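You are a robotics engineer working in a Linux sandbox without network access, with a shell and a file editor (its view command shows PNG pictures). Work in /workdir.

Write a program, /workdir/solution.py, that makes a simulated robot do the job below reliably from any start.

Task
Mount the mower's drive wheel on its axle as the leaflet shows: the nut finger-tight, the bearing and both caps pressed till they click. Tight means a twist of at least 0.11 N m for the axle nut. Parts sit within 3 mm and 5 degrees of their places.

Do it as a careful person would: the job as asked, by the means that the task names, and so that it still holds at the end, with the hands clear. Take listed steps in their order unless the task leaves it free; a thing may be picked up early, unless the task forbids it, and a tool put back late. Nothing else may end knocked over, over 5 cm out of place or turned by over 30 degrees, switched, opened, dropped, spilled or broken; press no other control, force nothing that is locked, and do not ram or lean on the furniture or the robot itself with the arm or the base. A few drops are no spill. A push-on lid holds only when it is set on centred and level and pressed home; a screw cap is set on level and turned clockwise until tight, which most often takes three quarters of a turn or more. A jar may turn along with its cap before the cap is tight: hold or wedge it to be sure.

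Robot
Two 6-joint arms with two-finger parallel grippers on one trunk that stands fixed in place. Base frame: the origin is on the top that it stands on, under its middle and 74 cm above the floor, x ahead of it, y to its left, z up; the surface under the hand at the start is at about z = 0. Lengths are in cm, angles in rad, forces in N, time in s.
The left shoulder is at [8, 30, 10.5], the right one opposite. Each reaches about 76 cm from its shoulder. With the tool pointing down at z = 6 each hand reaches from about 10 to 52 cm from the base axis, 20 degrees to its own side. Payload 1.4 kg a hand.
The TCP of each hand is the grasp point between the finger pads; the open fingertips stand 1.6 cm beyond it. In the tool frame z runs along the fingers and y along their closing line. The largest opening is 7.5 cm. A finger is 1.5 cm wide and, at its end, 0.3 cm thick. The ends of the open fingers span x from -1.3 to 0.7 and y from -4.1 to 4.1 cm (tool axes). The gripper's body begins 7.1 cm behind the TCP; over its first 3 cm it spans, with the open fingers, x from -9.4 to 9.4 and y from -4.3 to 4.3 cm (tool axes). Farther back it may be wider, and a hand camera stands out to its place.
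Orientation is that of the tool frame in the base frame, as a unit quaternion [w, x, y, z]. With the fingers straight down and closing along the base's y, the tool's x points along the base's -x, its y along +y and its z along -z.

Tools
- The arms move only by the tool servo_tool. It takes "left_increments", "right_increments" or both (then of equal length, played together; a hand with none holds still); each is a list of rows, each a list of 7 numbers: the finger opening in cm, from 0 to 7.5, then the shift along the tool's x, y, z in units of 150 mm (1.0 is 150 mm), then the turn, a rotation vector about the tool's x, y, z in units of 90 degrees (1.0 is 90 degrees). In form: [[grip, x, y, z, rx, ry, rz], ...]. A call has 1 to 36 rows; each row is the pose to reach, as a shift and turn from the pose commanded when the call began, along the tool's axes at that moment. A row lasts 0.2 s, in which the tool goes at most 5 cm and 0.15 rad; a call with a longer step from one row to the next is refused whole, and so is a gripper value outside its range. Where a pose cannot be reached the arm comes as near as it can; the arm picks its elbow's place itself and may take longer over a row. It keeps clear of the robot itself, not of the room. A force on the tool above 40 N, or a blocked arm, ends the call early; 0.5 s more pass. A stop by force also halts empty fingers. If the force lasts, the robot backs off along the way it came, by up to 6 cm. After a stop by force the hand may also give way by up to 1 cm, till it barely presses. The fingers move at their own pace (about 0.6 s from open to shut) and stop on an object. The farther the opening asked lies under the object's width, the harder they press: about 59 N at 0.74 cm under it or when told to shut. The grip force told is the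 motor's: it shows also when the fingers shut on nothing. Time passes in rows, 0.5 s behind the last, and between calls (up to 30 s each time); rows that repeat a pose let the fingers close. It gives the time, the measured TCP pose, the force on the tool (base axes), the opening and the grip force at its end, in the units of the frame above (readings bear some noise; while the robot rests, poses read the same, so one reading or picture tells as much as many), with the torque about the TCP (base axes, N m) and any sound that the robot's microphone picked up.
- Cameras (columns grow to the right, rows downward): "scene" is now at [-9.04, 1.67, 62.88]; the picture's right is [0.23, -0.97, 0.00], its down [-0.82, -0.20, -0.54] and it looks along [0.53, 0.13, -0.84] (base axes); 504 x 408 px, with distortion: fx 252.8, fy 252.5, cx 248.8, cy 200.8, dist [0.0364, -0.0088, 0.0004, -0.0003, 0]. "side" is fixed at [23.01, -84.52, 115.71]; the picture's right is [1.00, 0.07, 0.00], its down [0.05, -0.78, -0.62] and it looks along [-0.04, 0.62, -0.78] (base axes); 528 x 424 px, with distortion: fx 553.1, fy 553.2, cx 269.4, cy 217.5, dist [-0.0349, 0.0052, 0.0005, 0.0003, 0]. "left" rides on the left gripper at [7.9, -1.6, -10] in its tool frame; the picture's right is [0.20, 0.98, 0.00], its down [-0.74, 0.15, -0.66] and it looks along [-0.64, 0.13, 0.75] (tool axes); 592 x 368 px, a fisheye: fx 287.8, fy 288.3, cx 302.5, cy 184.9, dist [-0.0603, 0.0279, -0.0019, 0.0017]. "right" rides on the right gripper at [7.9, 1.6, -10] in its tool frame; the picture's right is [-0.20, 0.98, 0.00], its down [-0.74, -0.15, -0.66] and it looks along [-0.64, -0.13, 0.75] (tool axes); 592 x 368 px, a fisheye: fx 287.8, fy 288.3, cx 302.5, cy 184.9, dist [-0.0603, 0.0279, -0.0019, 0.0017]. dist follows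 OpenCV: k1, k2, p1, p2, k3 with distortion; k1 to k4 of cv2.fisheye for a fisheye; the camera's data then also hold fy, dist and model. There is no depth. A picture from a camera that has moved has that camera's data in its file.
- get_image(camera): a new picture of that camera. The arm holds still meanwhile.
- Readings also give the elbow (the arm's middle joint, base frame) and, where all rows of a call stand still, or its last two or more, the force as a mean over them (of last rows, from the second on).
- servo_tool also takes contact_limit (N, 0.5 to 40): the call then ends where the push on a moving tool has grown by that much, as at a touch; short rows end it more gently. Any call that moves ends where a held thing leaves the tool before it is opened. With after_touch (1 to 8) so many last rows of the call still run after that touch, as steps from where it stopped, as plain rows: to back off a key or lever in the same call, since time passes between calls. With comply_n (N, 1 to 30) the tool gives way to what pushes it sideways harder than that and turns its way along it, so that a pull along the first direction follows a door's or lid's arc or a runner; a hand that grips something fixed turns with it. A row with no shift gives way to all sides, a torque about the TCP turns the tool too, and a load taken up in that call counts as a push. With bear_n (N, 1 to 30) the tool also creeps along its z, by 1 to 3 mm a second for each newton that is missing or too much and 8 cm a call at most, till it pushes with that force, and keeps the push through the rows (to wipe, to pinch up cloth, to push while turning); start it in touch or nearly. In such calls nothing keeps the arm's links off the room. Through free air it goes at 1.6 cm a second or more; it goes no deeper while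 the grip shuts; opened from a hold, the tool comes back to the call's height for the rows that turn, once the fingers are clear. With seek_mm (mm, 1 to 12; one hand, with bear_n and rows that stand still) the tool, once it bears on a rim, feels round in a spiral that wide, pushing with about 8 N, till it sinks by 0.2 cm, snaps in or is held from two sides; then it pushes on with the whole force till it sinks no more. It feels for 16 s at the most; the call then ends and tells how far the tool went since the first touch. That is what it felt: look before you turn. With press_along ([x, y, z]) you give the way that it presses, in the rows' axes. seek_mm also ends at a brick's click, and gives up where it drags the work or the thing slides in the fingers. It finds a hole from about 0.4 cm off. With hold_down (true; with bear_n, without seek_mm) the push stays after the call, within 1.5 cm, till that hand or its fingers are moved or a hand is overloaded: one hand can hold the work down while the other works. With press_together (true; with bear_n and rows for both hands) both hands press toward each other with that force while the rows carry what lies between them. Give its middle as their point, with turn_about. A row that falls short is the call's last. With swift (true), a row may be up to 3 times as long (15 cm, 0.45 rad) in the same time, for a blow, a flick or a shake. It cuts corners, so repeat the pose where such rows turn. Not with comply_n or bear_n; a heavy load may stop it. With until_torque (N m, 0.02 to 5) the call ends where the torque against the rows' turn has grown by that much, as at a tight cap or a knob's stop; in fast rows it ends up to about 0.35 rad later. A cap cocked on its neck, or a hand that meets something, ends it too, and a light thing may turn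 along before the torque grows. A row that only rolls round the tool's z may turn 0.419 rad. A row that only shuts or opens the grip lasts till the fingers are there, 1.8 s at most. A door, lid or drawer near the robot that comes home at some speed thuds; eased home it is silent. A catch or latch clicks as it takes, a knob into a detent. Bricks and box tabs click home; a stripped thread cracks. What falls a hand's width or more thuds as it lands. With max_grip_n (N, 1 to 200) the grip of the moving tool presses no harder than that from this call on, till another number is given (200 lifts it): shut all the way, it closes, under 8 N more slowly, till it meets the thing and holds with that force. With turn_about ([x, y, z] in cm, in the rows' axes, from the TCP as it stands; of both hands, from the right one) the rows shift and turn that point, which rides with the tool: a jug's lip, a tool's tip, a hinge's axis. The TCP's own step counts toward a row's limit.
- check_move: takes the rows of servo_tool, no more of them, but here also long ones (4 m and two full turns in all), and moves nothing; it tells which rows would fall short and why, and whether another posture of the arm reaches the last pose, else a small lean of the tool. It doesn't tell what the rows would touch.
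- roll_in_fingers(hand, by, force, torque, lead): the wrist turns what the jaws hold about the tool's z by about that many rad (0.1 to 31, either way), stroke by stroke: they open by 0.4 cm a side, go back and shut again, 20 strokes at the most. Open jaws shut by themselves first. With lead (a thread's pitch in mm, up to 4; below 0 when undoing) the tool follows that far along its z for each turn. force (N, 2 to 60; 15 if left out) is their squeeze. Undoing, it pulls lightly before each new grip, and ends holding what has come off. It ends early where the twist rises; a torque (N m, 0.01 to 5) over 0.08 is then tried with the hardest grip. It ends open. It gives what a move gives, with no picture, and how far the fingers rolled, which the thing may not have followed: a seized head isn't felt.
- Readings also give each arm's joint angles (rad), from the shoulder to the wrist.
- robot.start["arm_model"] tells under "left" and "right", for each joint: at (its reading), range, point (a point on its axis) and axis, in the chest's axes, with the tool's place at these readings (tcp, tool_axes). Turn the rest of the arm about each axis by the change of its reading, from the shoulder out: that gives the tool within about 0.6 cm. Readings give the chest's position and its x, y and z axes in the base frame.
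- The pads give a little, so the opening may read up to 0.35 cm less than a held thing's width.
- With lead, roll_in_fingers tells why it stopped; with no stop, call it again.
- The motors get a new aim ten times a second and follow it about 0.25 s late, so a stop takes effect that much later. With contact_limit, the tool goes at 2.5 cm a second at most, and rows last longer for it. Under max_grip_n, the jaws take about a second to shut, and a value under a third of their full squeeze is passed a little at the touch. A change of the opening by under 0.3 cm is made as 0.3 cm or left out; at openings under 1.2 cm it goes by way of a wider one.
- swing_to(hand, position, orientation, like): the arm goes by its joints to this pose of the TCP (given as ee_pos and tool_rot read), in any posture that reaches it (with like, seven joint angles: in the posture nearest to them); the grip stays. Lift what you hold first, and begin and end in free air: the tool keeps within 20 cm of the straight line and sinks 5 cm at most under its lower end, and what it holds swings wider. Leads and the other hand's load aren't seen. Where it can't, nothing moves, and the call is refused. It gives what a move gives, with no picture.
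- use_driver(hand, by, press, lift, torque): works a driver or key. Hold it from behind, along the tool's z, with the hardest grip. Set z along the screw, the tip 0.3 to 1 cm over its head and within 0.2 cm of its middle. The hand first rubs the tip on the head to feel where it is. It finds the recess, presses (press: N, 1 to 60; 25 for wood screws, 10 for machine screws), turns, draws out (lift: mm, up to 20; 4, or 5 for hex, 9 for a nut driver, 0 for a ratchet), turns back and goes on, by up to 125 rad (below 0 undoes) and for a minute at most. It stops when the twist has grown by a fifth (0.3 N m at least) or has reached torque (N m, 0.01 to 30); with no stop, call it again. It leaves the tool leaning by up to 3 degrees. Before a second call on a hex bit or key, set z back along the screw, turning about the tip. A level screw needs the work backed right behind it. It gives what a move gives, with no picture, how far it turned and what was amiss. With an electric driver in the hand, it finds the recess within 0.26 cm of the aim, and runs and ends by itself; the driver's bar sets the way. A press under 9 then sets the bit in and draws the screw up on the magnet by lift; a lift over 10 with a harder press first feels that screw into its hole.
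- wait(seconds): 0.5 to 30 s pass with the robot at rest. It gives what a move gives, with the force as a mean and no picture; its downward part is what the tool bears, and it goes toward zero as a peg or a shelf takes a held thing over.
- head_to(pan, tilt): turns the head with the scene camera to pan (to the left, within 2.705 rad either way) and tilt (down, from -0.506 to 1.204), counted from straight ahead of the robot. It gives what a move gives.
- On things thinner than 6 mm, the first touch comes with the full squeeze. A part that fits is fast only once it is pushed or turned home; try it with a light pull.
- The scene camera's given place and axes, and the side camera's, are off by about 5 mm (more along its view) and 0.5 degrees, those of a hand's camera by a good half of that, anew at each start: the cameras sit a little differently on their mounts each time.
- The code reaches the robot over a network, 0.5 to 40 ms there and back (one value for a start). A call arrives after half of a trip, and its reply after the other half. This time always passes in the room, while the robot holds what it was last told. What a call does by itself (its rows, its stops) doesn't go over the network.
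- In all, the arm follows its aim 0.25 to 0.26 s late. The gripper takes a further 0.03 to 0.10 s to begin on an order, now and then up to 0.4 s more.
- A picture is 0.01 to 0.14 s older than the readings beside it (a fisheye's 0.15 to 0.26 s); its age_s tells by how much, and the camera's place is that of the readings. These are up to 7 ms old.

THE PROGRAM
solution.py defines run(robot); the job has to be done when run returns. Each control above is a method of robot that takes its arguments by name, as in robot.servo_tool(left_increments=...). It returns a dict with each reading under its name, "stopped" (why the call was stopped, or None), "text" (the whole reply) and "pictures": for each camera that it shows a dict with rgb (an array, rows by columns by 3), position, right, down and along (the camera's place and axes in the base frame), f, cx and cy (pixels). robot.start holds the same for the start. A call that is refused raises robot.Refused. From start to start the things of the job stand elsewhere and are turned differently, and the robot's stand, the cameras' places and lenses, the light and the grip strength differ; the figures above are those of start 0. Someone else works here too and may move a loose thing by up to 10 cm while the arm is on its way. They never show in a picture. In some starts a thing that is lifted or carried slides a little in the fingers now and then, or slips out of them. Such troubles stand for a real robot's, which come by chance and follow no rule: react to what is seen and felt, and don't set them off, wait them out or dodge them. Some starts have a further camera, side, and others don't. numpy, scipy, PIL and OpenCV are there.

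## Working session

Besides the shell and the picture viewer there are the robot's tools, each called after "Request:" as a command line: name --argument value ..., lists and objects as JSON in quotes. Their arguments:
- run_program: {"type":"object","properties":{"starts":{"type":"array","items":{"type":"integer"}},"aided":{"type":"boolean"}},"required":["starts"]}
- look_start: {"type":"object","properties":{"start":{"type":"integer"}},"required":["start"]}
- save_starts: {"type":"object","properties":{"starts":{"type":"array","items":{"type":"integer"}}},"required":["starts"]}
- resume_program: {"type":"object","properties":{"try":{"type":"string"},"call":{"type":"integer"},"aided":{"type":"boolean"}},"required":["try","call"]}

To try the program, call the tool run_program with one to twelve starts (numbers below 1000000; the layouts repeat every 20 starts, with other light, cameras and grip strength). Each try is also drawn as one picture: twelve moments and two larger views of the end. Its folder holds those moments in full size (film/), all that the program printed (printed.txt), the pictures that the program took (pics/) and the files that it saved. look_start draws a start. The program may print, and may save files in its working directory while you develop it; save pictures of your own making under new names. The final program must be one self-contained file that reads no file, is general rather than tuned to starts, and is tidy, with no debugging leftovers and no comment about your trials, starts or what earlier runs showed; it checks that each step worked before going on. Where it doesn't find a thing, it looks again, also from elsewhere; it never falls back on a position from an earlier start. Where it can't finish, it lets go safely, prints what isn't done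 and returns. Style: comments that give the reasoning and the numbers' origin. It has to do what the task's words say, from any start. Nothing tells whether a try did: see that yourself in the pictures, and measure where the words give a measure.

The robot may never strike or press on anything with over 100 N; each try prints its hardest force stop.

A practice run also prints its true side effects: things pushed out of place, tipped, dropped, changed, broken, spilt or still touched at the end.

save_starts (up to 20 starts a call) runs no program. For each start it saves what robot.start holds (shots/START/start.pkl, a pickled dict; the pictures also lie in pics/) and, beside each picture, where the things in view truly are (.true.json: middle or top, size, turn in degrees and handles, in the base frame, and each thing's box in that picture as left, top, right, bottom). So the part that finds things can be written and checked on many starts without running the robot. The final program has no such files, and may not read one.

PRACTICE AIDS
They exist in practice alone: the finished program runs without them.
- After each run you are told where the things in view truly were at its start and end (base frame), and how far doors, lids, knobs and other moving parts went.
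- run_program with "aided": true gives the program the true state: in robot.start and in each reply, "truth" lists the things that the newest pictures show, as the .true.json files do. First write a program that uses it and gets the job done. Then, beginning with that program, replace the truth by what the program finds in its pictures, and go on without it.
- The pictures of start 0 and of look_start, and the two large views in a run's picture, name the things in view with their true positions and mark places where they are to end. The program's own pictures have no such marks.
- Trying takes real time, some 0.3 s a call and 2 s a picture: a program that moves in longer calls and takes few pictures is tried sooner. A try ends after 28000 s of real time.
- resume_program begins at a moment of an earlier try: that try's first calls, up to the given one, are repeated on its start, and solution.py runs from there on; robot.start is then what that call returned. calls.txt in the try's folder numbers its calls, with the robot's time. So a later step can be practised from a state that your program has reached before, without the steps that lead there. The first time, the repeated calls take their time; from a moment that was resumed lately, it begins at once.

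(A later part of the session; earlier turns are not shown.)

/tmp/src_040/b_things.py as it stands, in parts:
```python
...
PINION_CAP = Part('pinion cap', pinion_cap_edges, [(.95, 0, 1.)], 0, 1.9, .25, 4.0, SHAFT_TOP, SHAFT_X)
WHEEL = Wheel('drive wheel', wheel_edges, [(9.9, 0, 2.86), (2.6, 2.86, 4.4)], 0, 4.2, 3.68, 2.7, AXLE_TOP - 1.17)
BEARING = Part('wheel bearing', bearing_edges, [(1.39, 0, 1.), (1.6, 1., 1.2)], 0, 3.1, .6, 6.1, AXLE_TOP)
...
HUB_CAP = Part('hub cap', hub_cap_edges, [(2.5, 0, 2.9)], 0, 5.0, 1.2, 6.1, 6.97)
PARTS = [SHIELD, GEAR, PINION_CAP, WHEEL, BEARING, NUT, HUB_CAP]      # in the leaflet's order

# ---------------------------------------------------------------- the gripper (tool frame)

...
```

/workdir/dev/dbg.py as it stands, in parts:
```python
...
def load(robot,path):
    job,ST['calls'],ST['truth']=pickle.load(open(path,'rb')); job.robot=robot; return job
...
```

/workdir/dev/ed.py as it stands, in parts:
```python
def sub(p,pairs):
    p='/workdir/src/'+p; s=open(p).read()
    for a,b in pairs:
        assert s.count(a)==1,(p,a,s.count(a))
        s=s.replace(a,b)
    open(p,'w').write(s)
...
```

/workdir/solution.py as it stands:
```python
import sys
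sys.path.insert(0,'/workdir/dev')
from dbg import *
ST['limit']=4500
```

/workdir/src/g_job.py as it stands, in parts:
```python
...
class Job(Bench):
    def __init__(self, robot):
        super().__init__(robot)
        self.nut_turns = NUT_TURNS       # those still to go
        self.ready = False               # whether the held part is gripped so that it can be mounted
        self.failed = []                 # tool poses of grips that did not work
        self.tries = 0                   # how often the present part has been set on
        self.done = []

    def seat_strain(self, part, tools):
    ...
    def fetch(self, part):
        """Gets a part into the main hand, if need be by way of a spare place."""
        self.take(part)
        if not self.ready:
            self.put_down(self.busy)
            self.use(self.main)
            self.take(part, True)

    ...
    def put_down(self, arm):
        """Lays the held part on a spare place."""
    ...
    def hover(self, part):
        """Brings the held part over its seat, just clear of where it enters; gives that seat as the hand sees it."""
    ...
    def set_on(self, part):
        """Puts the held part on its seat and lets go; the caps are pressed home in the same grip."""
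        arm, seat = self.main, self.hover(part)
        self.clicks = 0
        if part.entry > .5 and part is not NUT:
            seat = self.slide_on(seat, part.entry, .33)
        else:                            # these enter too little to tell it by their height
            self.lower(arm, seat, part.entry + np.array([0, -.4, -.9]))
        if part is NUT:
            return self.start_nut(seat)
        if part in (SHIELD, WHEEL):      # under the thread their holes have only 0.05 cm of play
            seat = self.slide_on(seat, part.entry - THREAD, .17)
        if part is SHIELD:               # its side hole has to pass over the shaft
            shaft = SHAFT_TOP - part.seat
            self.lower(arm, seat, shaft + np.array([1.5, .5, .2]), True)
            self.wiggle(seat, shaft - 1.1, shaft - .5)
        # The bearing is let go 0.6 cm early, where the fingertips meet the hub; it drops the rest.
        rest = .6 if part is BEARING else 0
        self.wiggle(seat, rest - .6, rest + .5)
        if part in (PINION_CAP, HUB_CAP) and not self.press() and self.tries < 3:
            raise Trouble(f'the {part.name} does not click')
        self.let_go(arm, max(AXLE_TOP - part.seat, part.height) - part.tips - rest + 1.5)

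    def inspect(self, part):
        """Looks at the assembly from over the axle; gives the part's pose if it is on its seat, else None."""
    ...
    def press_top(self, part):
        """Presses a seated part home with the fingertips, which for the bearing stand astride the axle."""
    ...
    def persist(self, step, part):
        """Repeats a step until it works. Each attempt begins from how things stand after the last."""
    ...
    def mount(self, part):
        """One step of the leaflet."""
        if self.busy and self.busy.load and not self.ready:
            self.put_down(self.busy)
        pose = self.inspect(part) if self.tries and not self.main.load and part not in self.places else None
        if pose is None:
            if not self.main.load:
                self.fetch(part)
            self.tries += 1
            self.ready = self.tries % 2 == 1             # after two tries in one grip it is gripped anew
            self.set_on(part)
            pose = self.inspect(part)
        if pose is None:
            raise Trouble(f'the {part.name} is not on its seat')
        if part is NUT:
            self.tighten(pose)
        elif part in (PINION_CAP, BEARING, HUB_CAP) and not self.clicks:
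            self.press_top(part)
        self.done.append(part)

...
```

```bash
cd /workdir && grep -n "TRUTH pinion cap\|TROUBLE\|snap\|TRUTH drive" runs/037_start8/log.txt | cut -c1-170 | tail -22; tail -3 runs/037_start8/printed.txt; sed -n 125,200p runs/041_start1006/log.txt | grep -v "calibrate\|stopped: None {}" | cut -c1-150
```

```text
291:[249 436s] TROUBLE drive wheel the fallen drive wheel is not gripped: the opening is 4.62 cm
299:[255 443s] TRUTH drive wheel [32.9, 28.2, 3.6] 44.0 8 [-0.6, 7.8]
316:[275 488s] TRUTH drive wheel [32.9, 28.4, 3.6] 44.0 8 [-0.5, 7.7]
317:[275 488s] TROUBLE drive wheel the fallen drive wheel is not gripped: the opening is 4.62 cm
325:[281 494s] TRUTH drive wheel [32.9, 28.4, 3.6] 44.0 8 [-0.6, 7.7]
342:[304 542s] TRUTH drive wheel [32.9, 28.5, 3.6] 44.0 8 [-0.6, 7.7]
343:[304 542s] TROUBLE drive wheel the fallen drive wheel is not gripped: the opening is 4.62 cm
351:[310 549s] TRUTH drive wheel [32.9, 28.5, 3.6] 44.0 8 [-0.6, 7.7]
368:[332 596s] TRUTH drive wheel [32.9, 28.6, 3.6] 44.0 8 [-0.6, 7.7]
369:[332 596s] TROUBLE drive wheel the fallen drive wheel is not gripped: the opening is 4.62 cm
377:[338 602s] TRUTH drive wheel [32.9, 28.6, 3.6] 44.0 8 [-0.6, 7.7]
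394:[357 646s] TRUTH drive wheel [32.9, 28.7, 3.6] 44.0 8 [-0.5, 7.7]
395:[357 646s] TROUBLE drive wheel the fallen drive wheel is not gripped: the opening is 4.59 cm
403:[363 652s] TRUTH drive wheel [32.9, 28.7, 3.6] 44.0 8 [-0.5, 7.7]
420:[384 698s] TRUTH drive wheel [32.9, 28.8, 3.6] 44.0 8 [-0.5, 7.7]
421:[384 698s] TROUBLE drive wheel the fallen drive wheel is not gripped: the opening is 4.62 cm
429:[390 705s] TRUTH drive wheel [32.9, 28.8, 3.6] 44.0 8 [-0.5, 7.7]
446:[409 748s] TRUTH drive wheel [32.9, 28.9, 3.6] 44.0 8 [-0.5, 7.7]
447:[409 748s] TROUBLE drive wheel the fallen drive wheel is not gripped: the opening is 4.59 cm
455:[415 755s] TRUTH drive wheel [32.9, 28.9, 3.6] 44.0 8 [-0.5, 7.7]
472:[435 799s] TRUTH drive wheel [32.9, 29.0, 3.6] 44.0 8 [-0.5, 7.6]
473:[435 799s] TROUBLE drive wheel the fallen drive wheel is not gripped: the opening is 4.59 cm
Trouble: the fallen drive wheel is not gripped: the opening is 4.59 cm
Stopped: no attempt with the drive wheel worked
Not mounted: drive wheel, wheel bearing, axle nut, hub cap
[94 180s]   lower 6.14 at [-0.07  0.01  6.15  0.17  0.29  0.1 ] F [0.5, -1.2, 1.0]
[95 182s]   lower 5.14 at [-0.06  0.01  5.19  0.06  0.07  0.  ] F [0.5, -1.0, 0.6]
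[96 183s]   lower 4.92 at [-0.04  0.03  4.95 -0.03 -0.   -0.  ] F [0.0, -0.4, 1.4]
[97 184s]   lower 3.92 at [-0.01  0.03  4.88 -0.16 -0.39 -0.01] F [2.5, -1.6, 8.6]
[98 186s]   lower 5.82 at [-0.2   0.09  5.51  0.22  0.04  0.01] F [-3.1, 2.3, -1.3]
[99 187s]   lower 5.57 at [-0.04  0.09  5.59  0.03 -0.1   0.09] F [-3.1, 2.7, -2.0]
[100 188s]   lower 5.32 at [-0.05  0.03  5.46  0.22  0.04  0.1 ] F [-1.7, 1.1, -0.9]
[101 189s]   lower 4.92 at [ 0.08 -0.09  5.2  -0.28 -0.06  0.08] F [0.1, 1.1, 0.0]
[102 190s]   lower 3.92 at [ 0.11 -0.08  4.88 -0.21 -0.15  0.08] F [1.1, -3.4, 7.5]
[103 192s]   lower 5.82 at [ 0.08  0.1   5.36  0.21  0.6  -0.15] F [-0.3, 1.8, -1.5]
[104 193s]   lower 5.57 at [0.07 0.03 5.42 0.12 0.54 0.1 ] F [0.5, 0.7, -1.0]
[105 194s]   lower 5.32 at [ 0.09 -0.1   5.45  0.04 -0.09 -0.  ] F [4.1, -2.3, 0.6]
[106 195s]   lower 4.92 at [ 0.1  -0.11  5.02  0.02 -0.24 -0.  ] F [4.1, -1.7, -0.3]
[107 197s]   lower 3.92 at [ 0.15 -0.1   4.89 -0.57 -0.98  0.07] F [2.8, -1.6, 5.9]
[108 199s]   lower 5.82 at [-0.13 -0.03  5.78 -0.19 -0.55  0.15] F [-2.7, 0.7, -2.5]
[109 200s]   lower 5.57 at [-0.12  0.01  5.79 -0.42 -0.44  0.4 ] F [-1.9, 0.4, -1.7]
[110 200s]   lower 5.32 at [-0.06  0.03  5.5  -0.11  0.07  0.09] F [-1.8, 0.7, -1.4]
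[111 202s]   lower 4.92 at [ 0.18 -0.16  5.32 -0.42 -0.45  0.08] F [0.5, -0.1, 0.4]
[112 204s]   lower 3.92 at [ 0.21 -0.18  4.9  -0.42 -0.45  0.08] F [2.1, -2.8, 7.4]
[113 206s]   lower 5.82 at [ 0.11  0.08  5.65 -0.01  0.15 -0.16] F [-1.6, 2.4, -2.5]
[114 206s]   lower 5.57 at [ 0.11  0.07  5.65 -0.01  0.15 -0.16] F [-0.4, 0.9, -1.5]
[115 208s]   lower 5.32 at [ 0.12 -0.03  5.52 -0.12 -0.07 -0.32] F [1.9, 0.2, 0.5]
[116 209s]   lower 4.92 at [ 0.09 -0.07  5.13 -0.05 -0.15  0.09] F [0.7, 0.3, 1.7]
[117 210s]   lower 3.92 at [ 0.1  -0.07  4.89 -0.13 -0.78  0.15] F [2.1, -1.9, 7.6]
[118 212s]   lower 5.82 at [ 0.04 -0.08  5.5   0.25 -0.36  0.26] F [-2.1, 0.8, -1.8]
[119 213s]   lower 5.57 at [ 0.04 -0.08  5.5   0.25 -0.36  0.26] F [-2.1, 1.3, -1.3]
[120 214s]   lower 5.32 at [ 0.07 -0.09  5.45 -0.43  0.12 -0.01] F [-0.7, -0.6, -0.7]
[121 215s]   lower 4.92 at [ 0.03 -0.1   5.21 -0.35  0.03 -0.17] F [0.0, -0.7, 1.0]
[122 217s]   lower 3.92 at [ 0.06 -0.08  4.89 -0.38 -0.13 -0.01] F [2.8, -2.3, 6.2]
[123 219s]   lower 5.82 at [-0.19  0.17  5.84  0.01  0.31 -0.16] F [-3.0, 2.1, -2.3]
[124 220s]   lower 5.57 at [-0.14  0.12  5.73 -0.06  0.4  -0.16] F [-1.3, 0.5, -0.6]
[125 220s]   lower 5.32 at [ 0.12 -0.04  5.45 -0.23 -0.3  -0.33] F [2.1, 0.3, 1.4]
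[126 222s]   lower 4.92 at [ 0.05 -0.05  5.12 -0.12 -0.06  0.09] F [0.6, 0.6, 0.9]
[127 223s]   lower 3.92 at [ 0.1  -0.07  4.89 -0.05 -0.15 -0.  ] F [3.0, -1.8, 7.8]
[127 223s] TROUBLE dust shield the dust shield does not slide on
[129 226s]   travel left 3 [[31.3, 16.2, 12.8]]
[131 228s]   load moved [-0.01  0.   -0.   -0.12 -0.26 -0.51] opening 2.46
[131 228s]   fit 41 pic 32 held dust shield: share 0.71 seen 0.82 [31.07 16.43 10.22  0.34  0.34 -0.48]
[131 228s]   seat moved [ 0.07  0.    0.06  0.04 -0.03 -0.02] 6
[131 228s]   fit 42 pic 32 seat: share 1.00 seen 0.02 [31.38 16.23  0.06  0.04 -0.03 -0.17]
[132 228s]   lower 7.94 at [-0.12  0.16  7.93  0.22  0.17 -0.09] F [-0.5, -1.2, -0.5]
[133 229s]   lower 7.49 at [ 0.05 -0.01  7.74  0.   -0.28 -0.1 ] F [-0.6, 0.5, 1.3]
[134 231s]   lower 7.14 at [ 0.08 -0.05  7.28 -0.08 -0.35 -0.1 ] F [0.2, -0.8, 1.0]
[135 231s]   load moved [ 0.   -0.   -0.   -0.05  0.05 -0.13] opening 2.46
[135 231s]   fit 43 pic 33 held dust shield: share 0.74 seen 0.82 [31.4  16.15  9.58 -0.23 -0.29 -0.35]
[135 231s]   seat moved [ 0.08 -0.   -0.   -0.01  0.   -0.06] 5
[135 231s]   fit 44 pic 33 seat: share 1.00 seen 0.02 [31.4  16.23 -0.   -0.01  0.   -0.21]
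[136 232s]   lower 6.84 at [ 0.    0.02  6.86 -0.11 -0.14 -0.23] F [0.4, -0.6, 1.4]
[137 233s]   lower 6.59 at [ 0.01 -0.04  6.63 -0.17  0.12 -0.14] F [-0.9, 0.2, 1.4]
[138 234s]   lower 6.14 at [ 0.02 -0.05  6.12 -0.08  0.19  0.02] F [-0.3, 0.4, 0.7]
[139 235s]   lower 5.14 at [ 0.03 -0.08  5.21 -0.16  0.12  0.02] F [-0.4, 0.4, 0.5]
[140 236s]   lower 4.92 at [ 0.05 -0.09  5.   -0.16  0.12  0.02] F [0.3, 0.8, 1.5]
[141 238s]   lower 3.92 at [ 0.06 -0.09  4.87 -0.04 -0.21  0.18] F [2.9, -3.5, 9.0]
[142 240s]   lower 5.82 at [-0.11  0.08  5.49  0.34  0.22  0.36] F [-2.3, 1.5, 0.0]
[143 241s]   lower 5.57 at [ 0.06 -0.04  5.45  0.14 -0.07  0.35] F [1.9, -2.6, 0.5]
[144 242s]   lower 5.32 at [ 0.06 -0.09  5.41 -0.    0.1  -0.07] F [0.3, -0.4, 0.4]
[145 242s]   lower 4.92 at [ 0.05 -0.04  4.99 -0.    0.1  -0.07] F [1.3, -1.7, 1.0]
[146 244s]   lower 3.92 at [-0.08  0.06  3.96  0.07  0.01 -0.07] F [0.0, -0.9, 0.0]
[147 245s]   lower 3.61 at [-0.04 -0.    3.8  -0.11 -0.13 -0.07] F [0.3, -0.7, 1.6]
[148 247s]   lower 2.61 at [-0.02  0.02  2.87 -0.11 -0.13 -0.07] F [-1.3, 0.6, 1.1]
[149 248s]   lower 2.31 at [-0.03  0.    2.31 -0.11 -0.12 -0.07] F [0.3, -0.4, -0.1]
[150 249s]   lower 1.01 at [-0.    0.05  0.97 -0.11 -0.12 -0.07] F [-0.2, -0.4, 1.1]
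[151 251s]   lower -0.60 at [-0.    0.04 -0.07 -0.03 -0.2   0.02] F [0.2, -0.7, 6.4]
[153 256s]   travel left 10 [[31.5, 16.2, 12.0], [31.3, 16.2, 13.5], [31.3, 16.2, 13.5]]
[155 260s]   seat moved [ 0.03  0.07 -0.01  0.09  0.03  0.18] 122
[155 260s]   fit 45 pic 34 seat: share 0.97 seen 0.44 [31.34 16.3  -0.01  0.09  0.03  0.03]
[155 260s]   fit 46 pic 34 seated dust shield: share 0.81 seen 0.95 [31.33 16.29  2.25 -0.07 -0.68  0.9 ]
[155 260s]   seated [-0.02 -0.   -0.02 -0.16 -0.71  0.88]
[155 260s] == saved before_pinion_gear at call 155 real 375
[156 260s] choose pinion gear 8 left True lean 0
[156 260s]   travel left 30 [[31.3, 16.2, 13.5], [44.2, 12.6, 12.0], [47.2, 11.2, 6.0]]
[159 266s]   fit 47 pic 35 pinion gear: share 1.00 seen 1.00 [47.2  11.59 -0.06 -0.05 -0.1  11.35]
[160 266s] choose pinion gear 7 left True lean 0
[160 266s]   travel left 3 [[47.2, 11.6, 4.6]]
```

```bash
cd /workdir && python3 - <<'E'
import pickle,glob
for n in (54,56,57,58,60,70):
    d=pickle.load(open(f'runs/037_start8/cams/{n:03d}.pkl','rb'))['truth']
    print(n,[(k,d[k]['centre'],d[k]['tilt']) for k in ('pinion cap','pinion gear','dust shield','drive wheel')])
E
grep -n "pop" runs/037_start8/calls.txt runs/037_start8/printed.txt | head -3
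```

```text
54 [('pinion cap', [36.5, 16.0, 4.5], 0), ('pinion gear', [36.5, 16.0, 3.3], 0), ('dust shield', [31.5, 16.0, 3.1], 0), ('drive wheel', [34.6, 37.3, 2.2], 0)]
56 [('pinion cap', [36.5, 16.0, 4.5], 0), ('pinion gear', [36.5, 16.0, 3.3], 0), ('dust shield', [31.5, 16.0, 3.1], 0), ('drive wheel', [34.0, 37.2, 3.9], 2)]
57 [('pinion cap', [36.5, 16.0, 4.7], 3), ('pinion gear', [36.5, 16.0, 3.5], 3), ('dust shield', [31.5, 16.0, 3.3], 4), ('drive wheel', [32.9, 28.1, 3.6], 8)]
58 [('pinion cap', [36.5, 16.0, 4.7], 3), ('pinion gear', [36.5, 16.0, 3.5], 3), ('dust shield', [31.5, 16.0, 3.3], 4), ('drive wheel', [32.9, 28.1, 3.6], 8)]
60 [('pinion cap', [36.5, 16.0, 4.7], 3), ('pinion gear', [36.5, 16.0, 3.5], 3), ('dust shield', [31.5, 16.0, 3.3], 4), ('drive wheel', [32.9, 28.1, 3.6], 8)]
70 [('pinion cap', [36.5, 16.0, 4.7], 3), ('pinion gear', [36.5, 16.0, 3.5], 3), ('dust shield', [31.5, 16.0, 3.2], 4), ('drive wheel', [32.9, 28.2, 3.6], 8)]
```

```bash
cd /workdir && cat dev/drv_drop.py; head -3 runs/037_start8/solution.py | cut -c1-900; grep -n "clicks" src/*.py
```

```text
import sys
sys.path.insert(0,'/workdir/dev')
from dbg import *
import core, inspect as _i
ST['limit']=6000
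START=int(os.getcwd().rsplit('start',1)[1])
PLAN=PLANS.get(START,{})      # part name -> fraction of the way to the seat
_send=Arm.send
def send(self,path,rest=0,**o):
    names=[f.function for f in _i.stack()[:5]]
    if self.load and self.load.name in PLAN and 'travel' in names and 'hover' in names:
        f=PLAN.pop(self.load.name); P=self.forward(path)[:,:3,3]
        d=np.r_[0,np.cumsum(norm(np.diff(P[:,:2],axis=0),axis=1))]
        k=int(np.searchsorted(d,d[-1]*f if f>0 else d[-1]+f).clip(1,len(path)-1))
        _send(self,path[:k+1]); self.job.log('INJECT DROP',self.load.name,np.round(self.pose[:3,3],1))
        self.grip=min(7.5,self.read('opening')+1.); _send(self,np.array([self.aim]*3))
        self.aim=self.angles
        raise Trouble('injected drop')
    return _send(self,path,rest,**o)
Arm.send=send
_retrieve=Job.retrieve
def retrieve(self,part,direct):
    try: return _retrieve(self,part,direct)
    finally:
        if part.name in ST['truth']: tr(self,part.name)
Job.retrieve=retrieve
_near=Bench.make_out_near
def near_(self,cams,part,at):
    self.log('WHERE',part.name,np.round(at,1))
    if part.name in ST['truth']: tr(self,part.name)
    return _near(self,cams,part,at)
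Bench.make_out_near=near_
PLANS={0: {'pinion gear': 0.5, 'axle nut': -4, 'hub cap': 0.5}, 1: {'pinion cap': -3, 'wheel bearing': -5, 'axle nut': 0.4}, 3: {'dust shield': -9, 'pinion gear': -4, 'hub cap': -5}, 7: {'drive wheel': -13, 'pinion cap': 0.6, 'wheel bearing': 0.6}, 8: {'drive wheel': 0.3, 'axle nut': -8, 'hub cap': -9}, 13: {'pinion gear': -8, 'wheel bearing': -2, 'axle nut': -2}}
import sys
sys.path.insert(0,'/workdir/dev')
src/f_bench.py:44:        self.robot, self.reply, self.clicks = robot, robot.start, 0
src/f_bench.py:65:        self.clicks += 'snap' in str(reply.get('heard'))
src/g_job.py:315:            if self.clicks:
src/g_job.py:318:            self.log('  press', force, np.round(twist(arm.pose), 2), 'F', arm.read('force'), arm.read('torque'), 'clicks', self.clicks)  # DBG
src/g_job.py:320:        return self.clicks > 0
src/g_job.py:325:        self.clicks = 0
src/g_job.py:462:        self.tries = self.clicks = 0
src/g_job.py:489:        elif part in (PINION_CAP, BEARING, HUB_CAP) and not self.clicks:
```

```bash
cd /workdir && python3 - <<'E'
import sys; sys.path.insert(0,'dev')
from ed import *
sub('b_things.py',[("""      # in the leaflet's order
""","""      # in the leaflet's order
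PUSH_FITS = [PINION_CAP, BEARING, HUB_CAP]
""")])
sub('f_bench.py',[("""        self.robot, self.reply, self.clicks = robot, robot.start, 0
""","""        self.robot, self.reply = robot, robot.start
        self.clicked = False             # whether the newest push fit is home
"""),
("""        self.clicks += 'snap' in str(reply.get('heard'))
""","""        for sound in re.findall('snap|pop', str(reply.get('heard'))):        # a push fit snaps in and pops out
            self.clicked = sound == 'snap'
""")])
sub('g_job.py',[("            if self.clicks:\n","            if self.clicked:\n"),
("'clicks', self.clicks)","'clicks', int(self.clicked))"),
("        return self.clicks > 0\n","        return self.clicked\n"),
("""        arm, seat = self.main, self.hover(part)
        self.clicks = 0
""","""        self.clicked &= part not in PUSH_FITS
        arm, seat = self.main, self.hover(part)
"""),
("        self.tries = self.clicks = 0\n","        self.tries = 0\n"),
("        self.done = []\n","        self.done = set()\n"),
("""        pose = self.inspect(part) if self.tries and not self.main.load and part not in self.places else None
        if pose is None:
            if not self.main.load:
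                self.fetch(part)
""","""        may_be_on = (self.tries or part in self.mounted) and not self.main.load and part not in self.places
        pose = self.inspect(part) if may_be_on else None
        if pose is None:
            if not self.main.load:
                self.fetch(part)
            if part is WHEEL and not self.clicked:       # a wheel that falls on the shield can lever the pinion cap loose
                self.done.discard(PINION_CAP)
                self.put_down(self.main)
                self.persist(self.mount, PINION_CAP)
                self.fetch(part)
"""),
("""        elif part in (PINION_CAP, BEARING, HUB_CAP) and not self.clicks:
            self.press_top(part)
        self.done.append(part)
""","""        elif part in PUSH_FITS and not self.clicked:
            self.press_top(part)
        self.done.add(part)
""")])
E
python3 build.py
(echo "PLANS={8:{'drive wheel':0.3},28:{'drive wheel':0.4},48:{'drive wheel':0.5},3:{'drive wheel':0.45},6:{'drive wheel':0.35},0:{'drive wheel':0.55},12:{'drive wheel':-12,'hub cap':-3},14:{'drive wheel':-15,'dust shield':-5},15:{'drive wheel':-8,'axle nut':-1},16:{'drive wheel':-17,'pinion cap':-2},17:{'drive wheel':-5,'wheel bearing':-3},19:{'drive wheel':-14,'pinion gear':-2}}"; cat dev/drv_drop.py) > solution.py
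```

```text
(no output)
```

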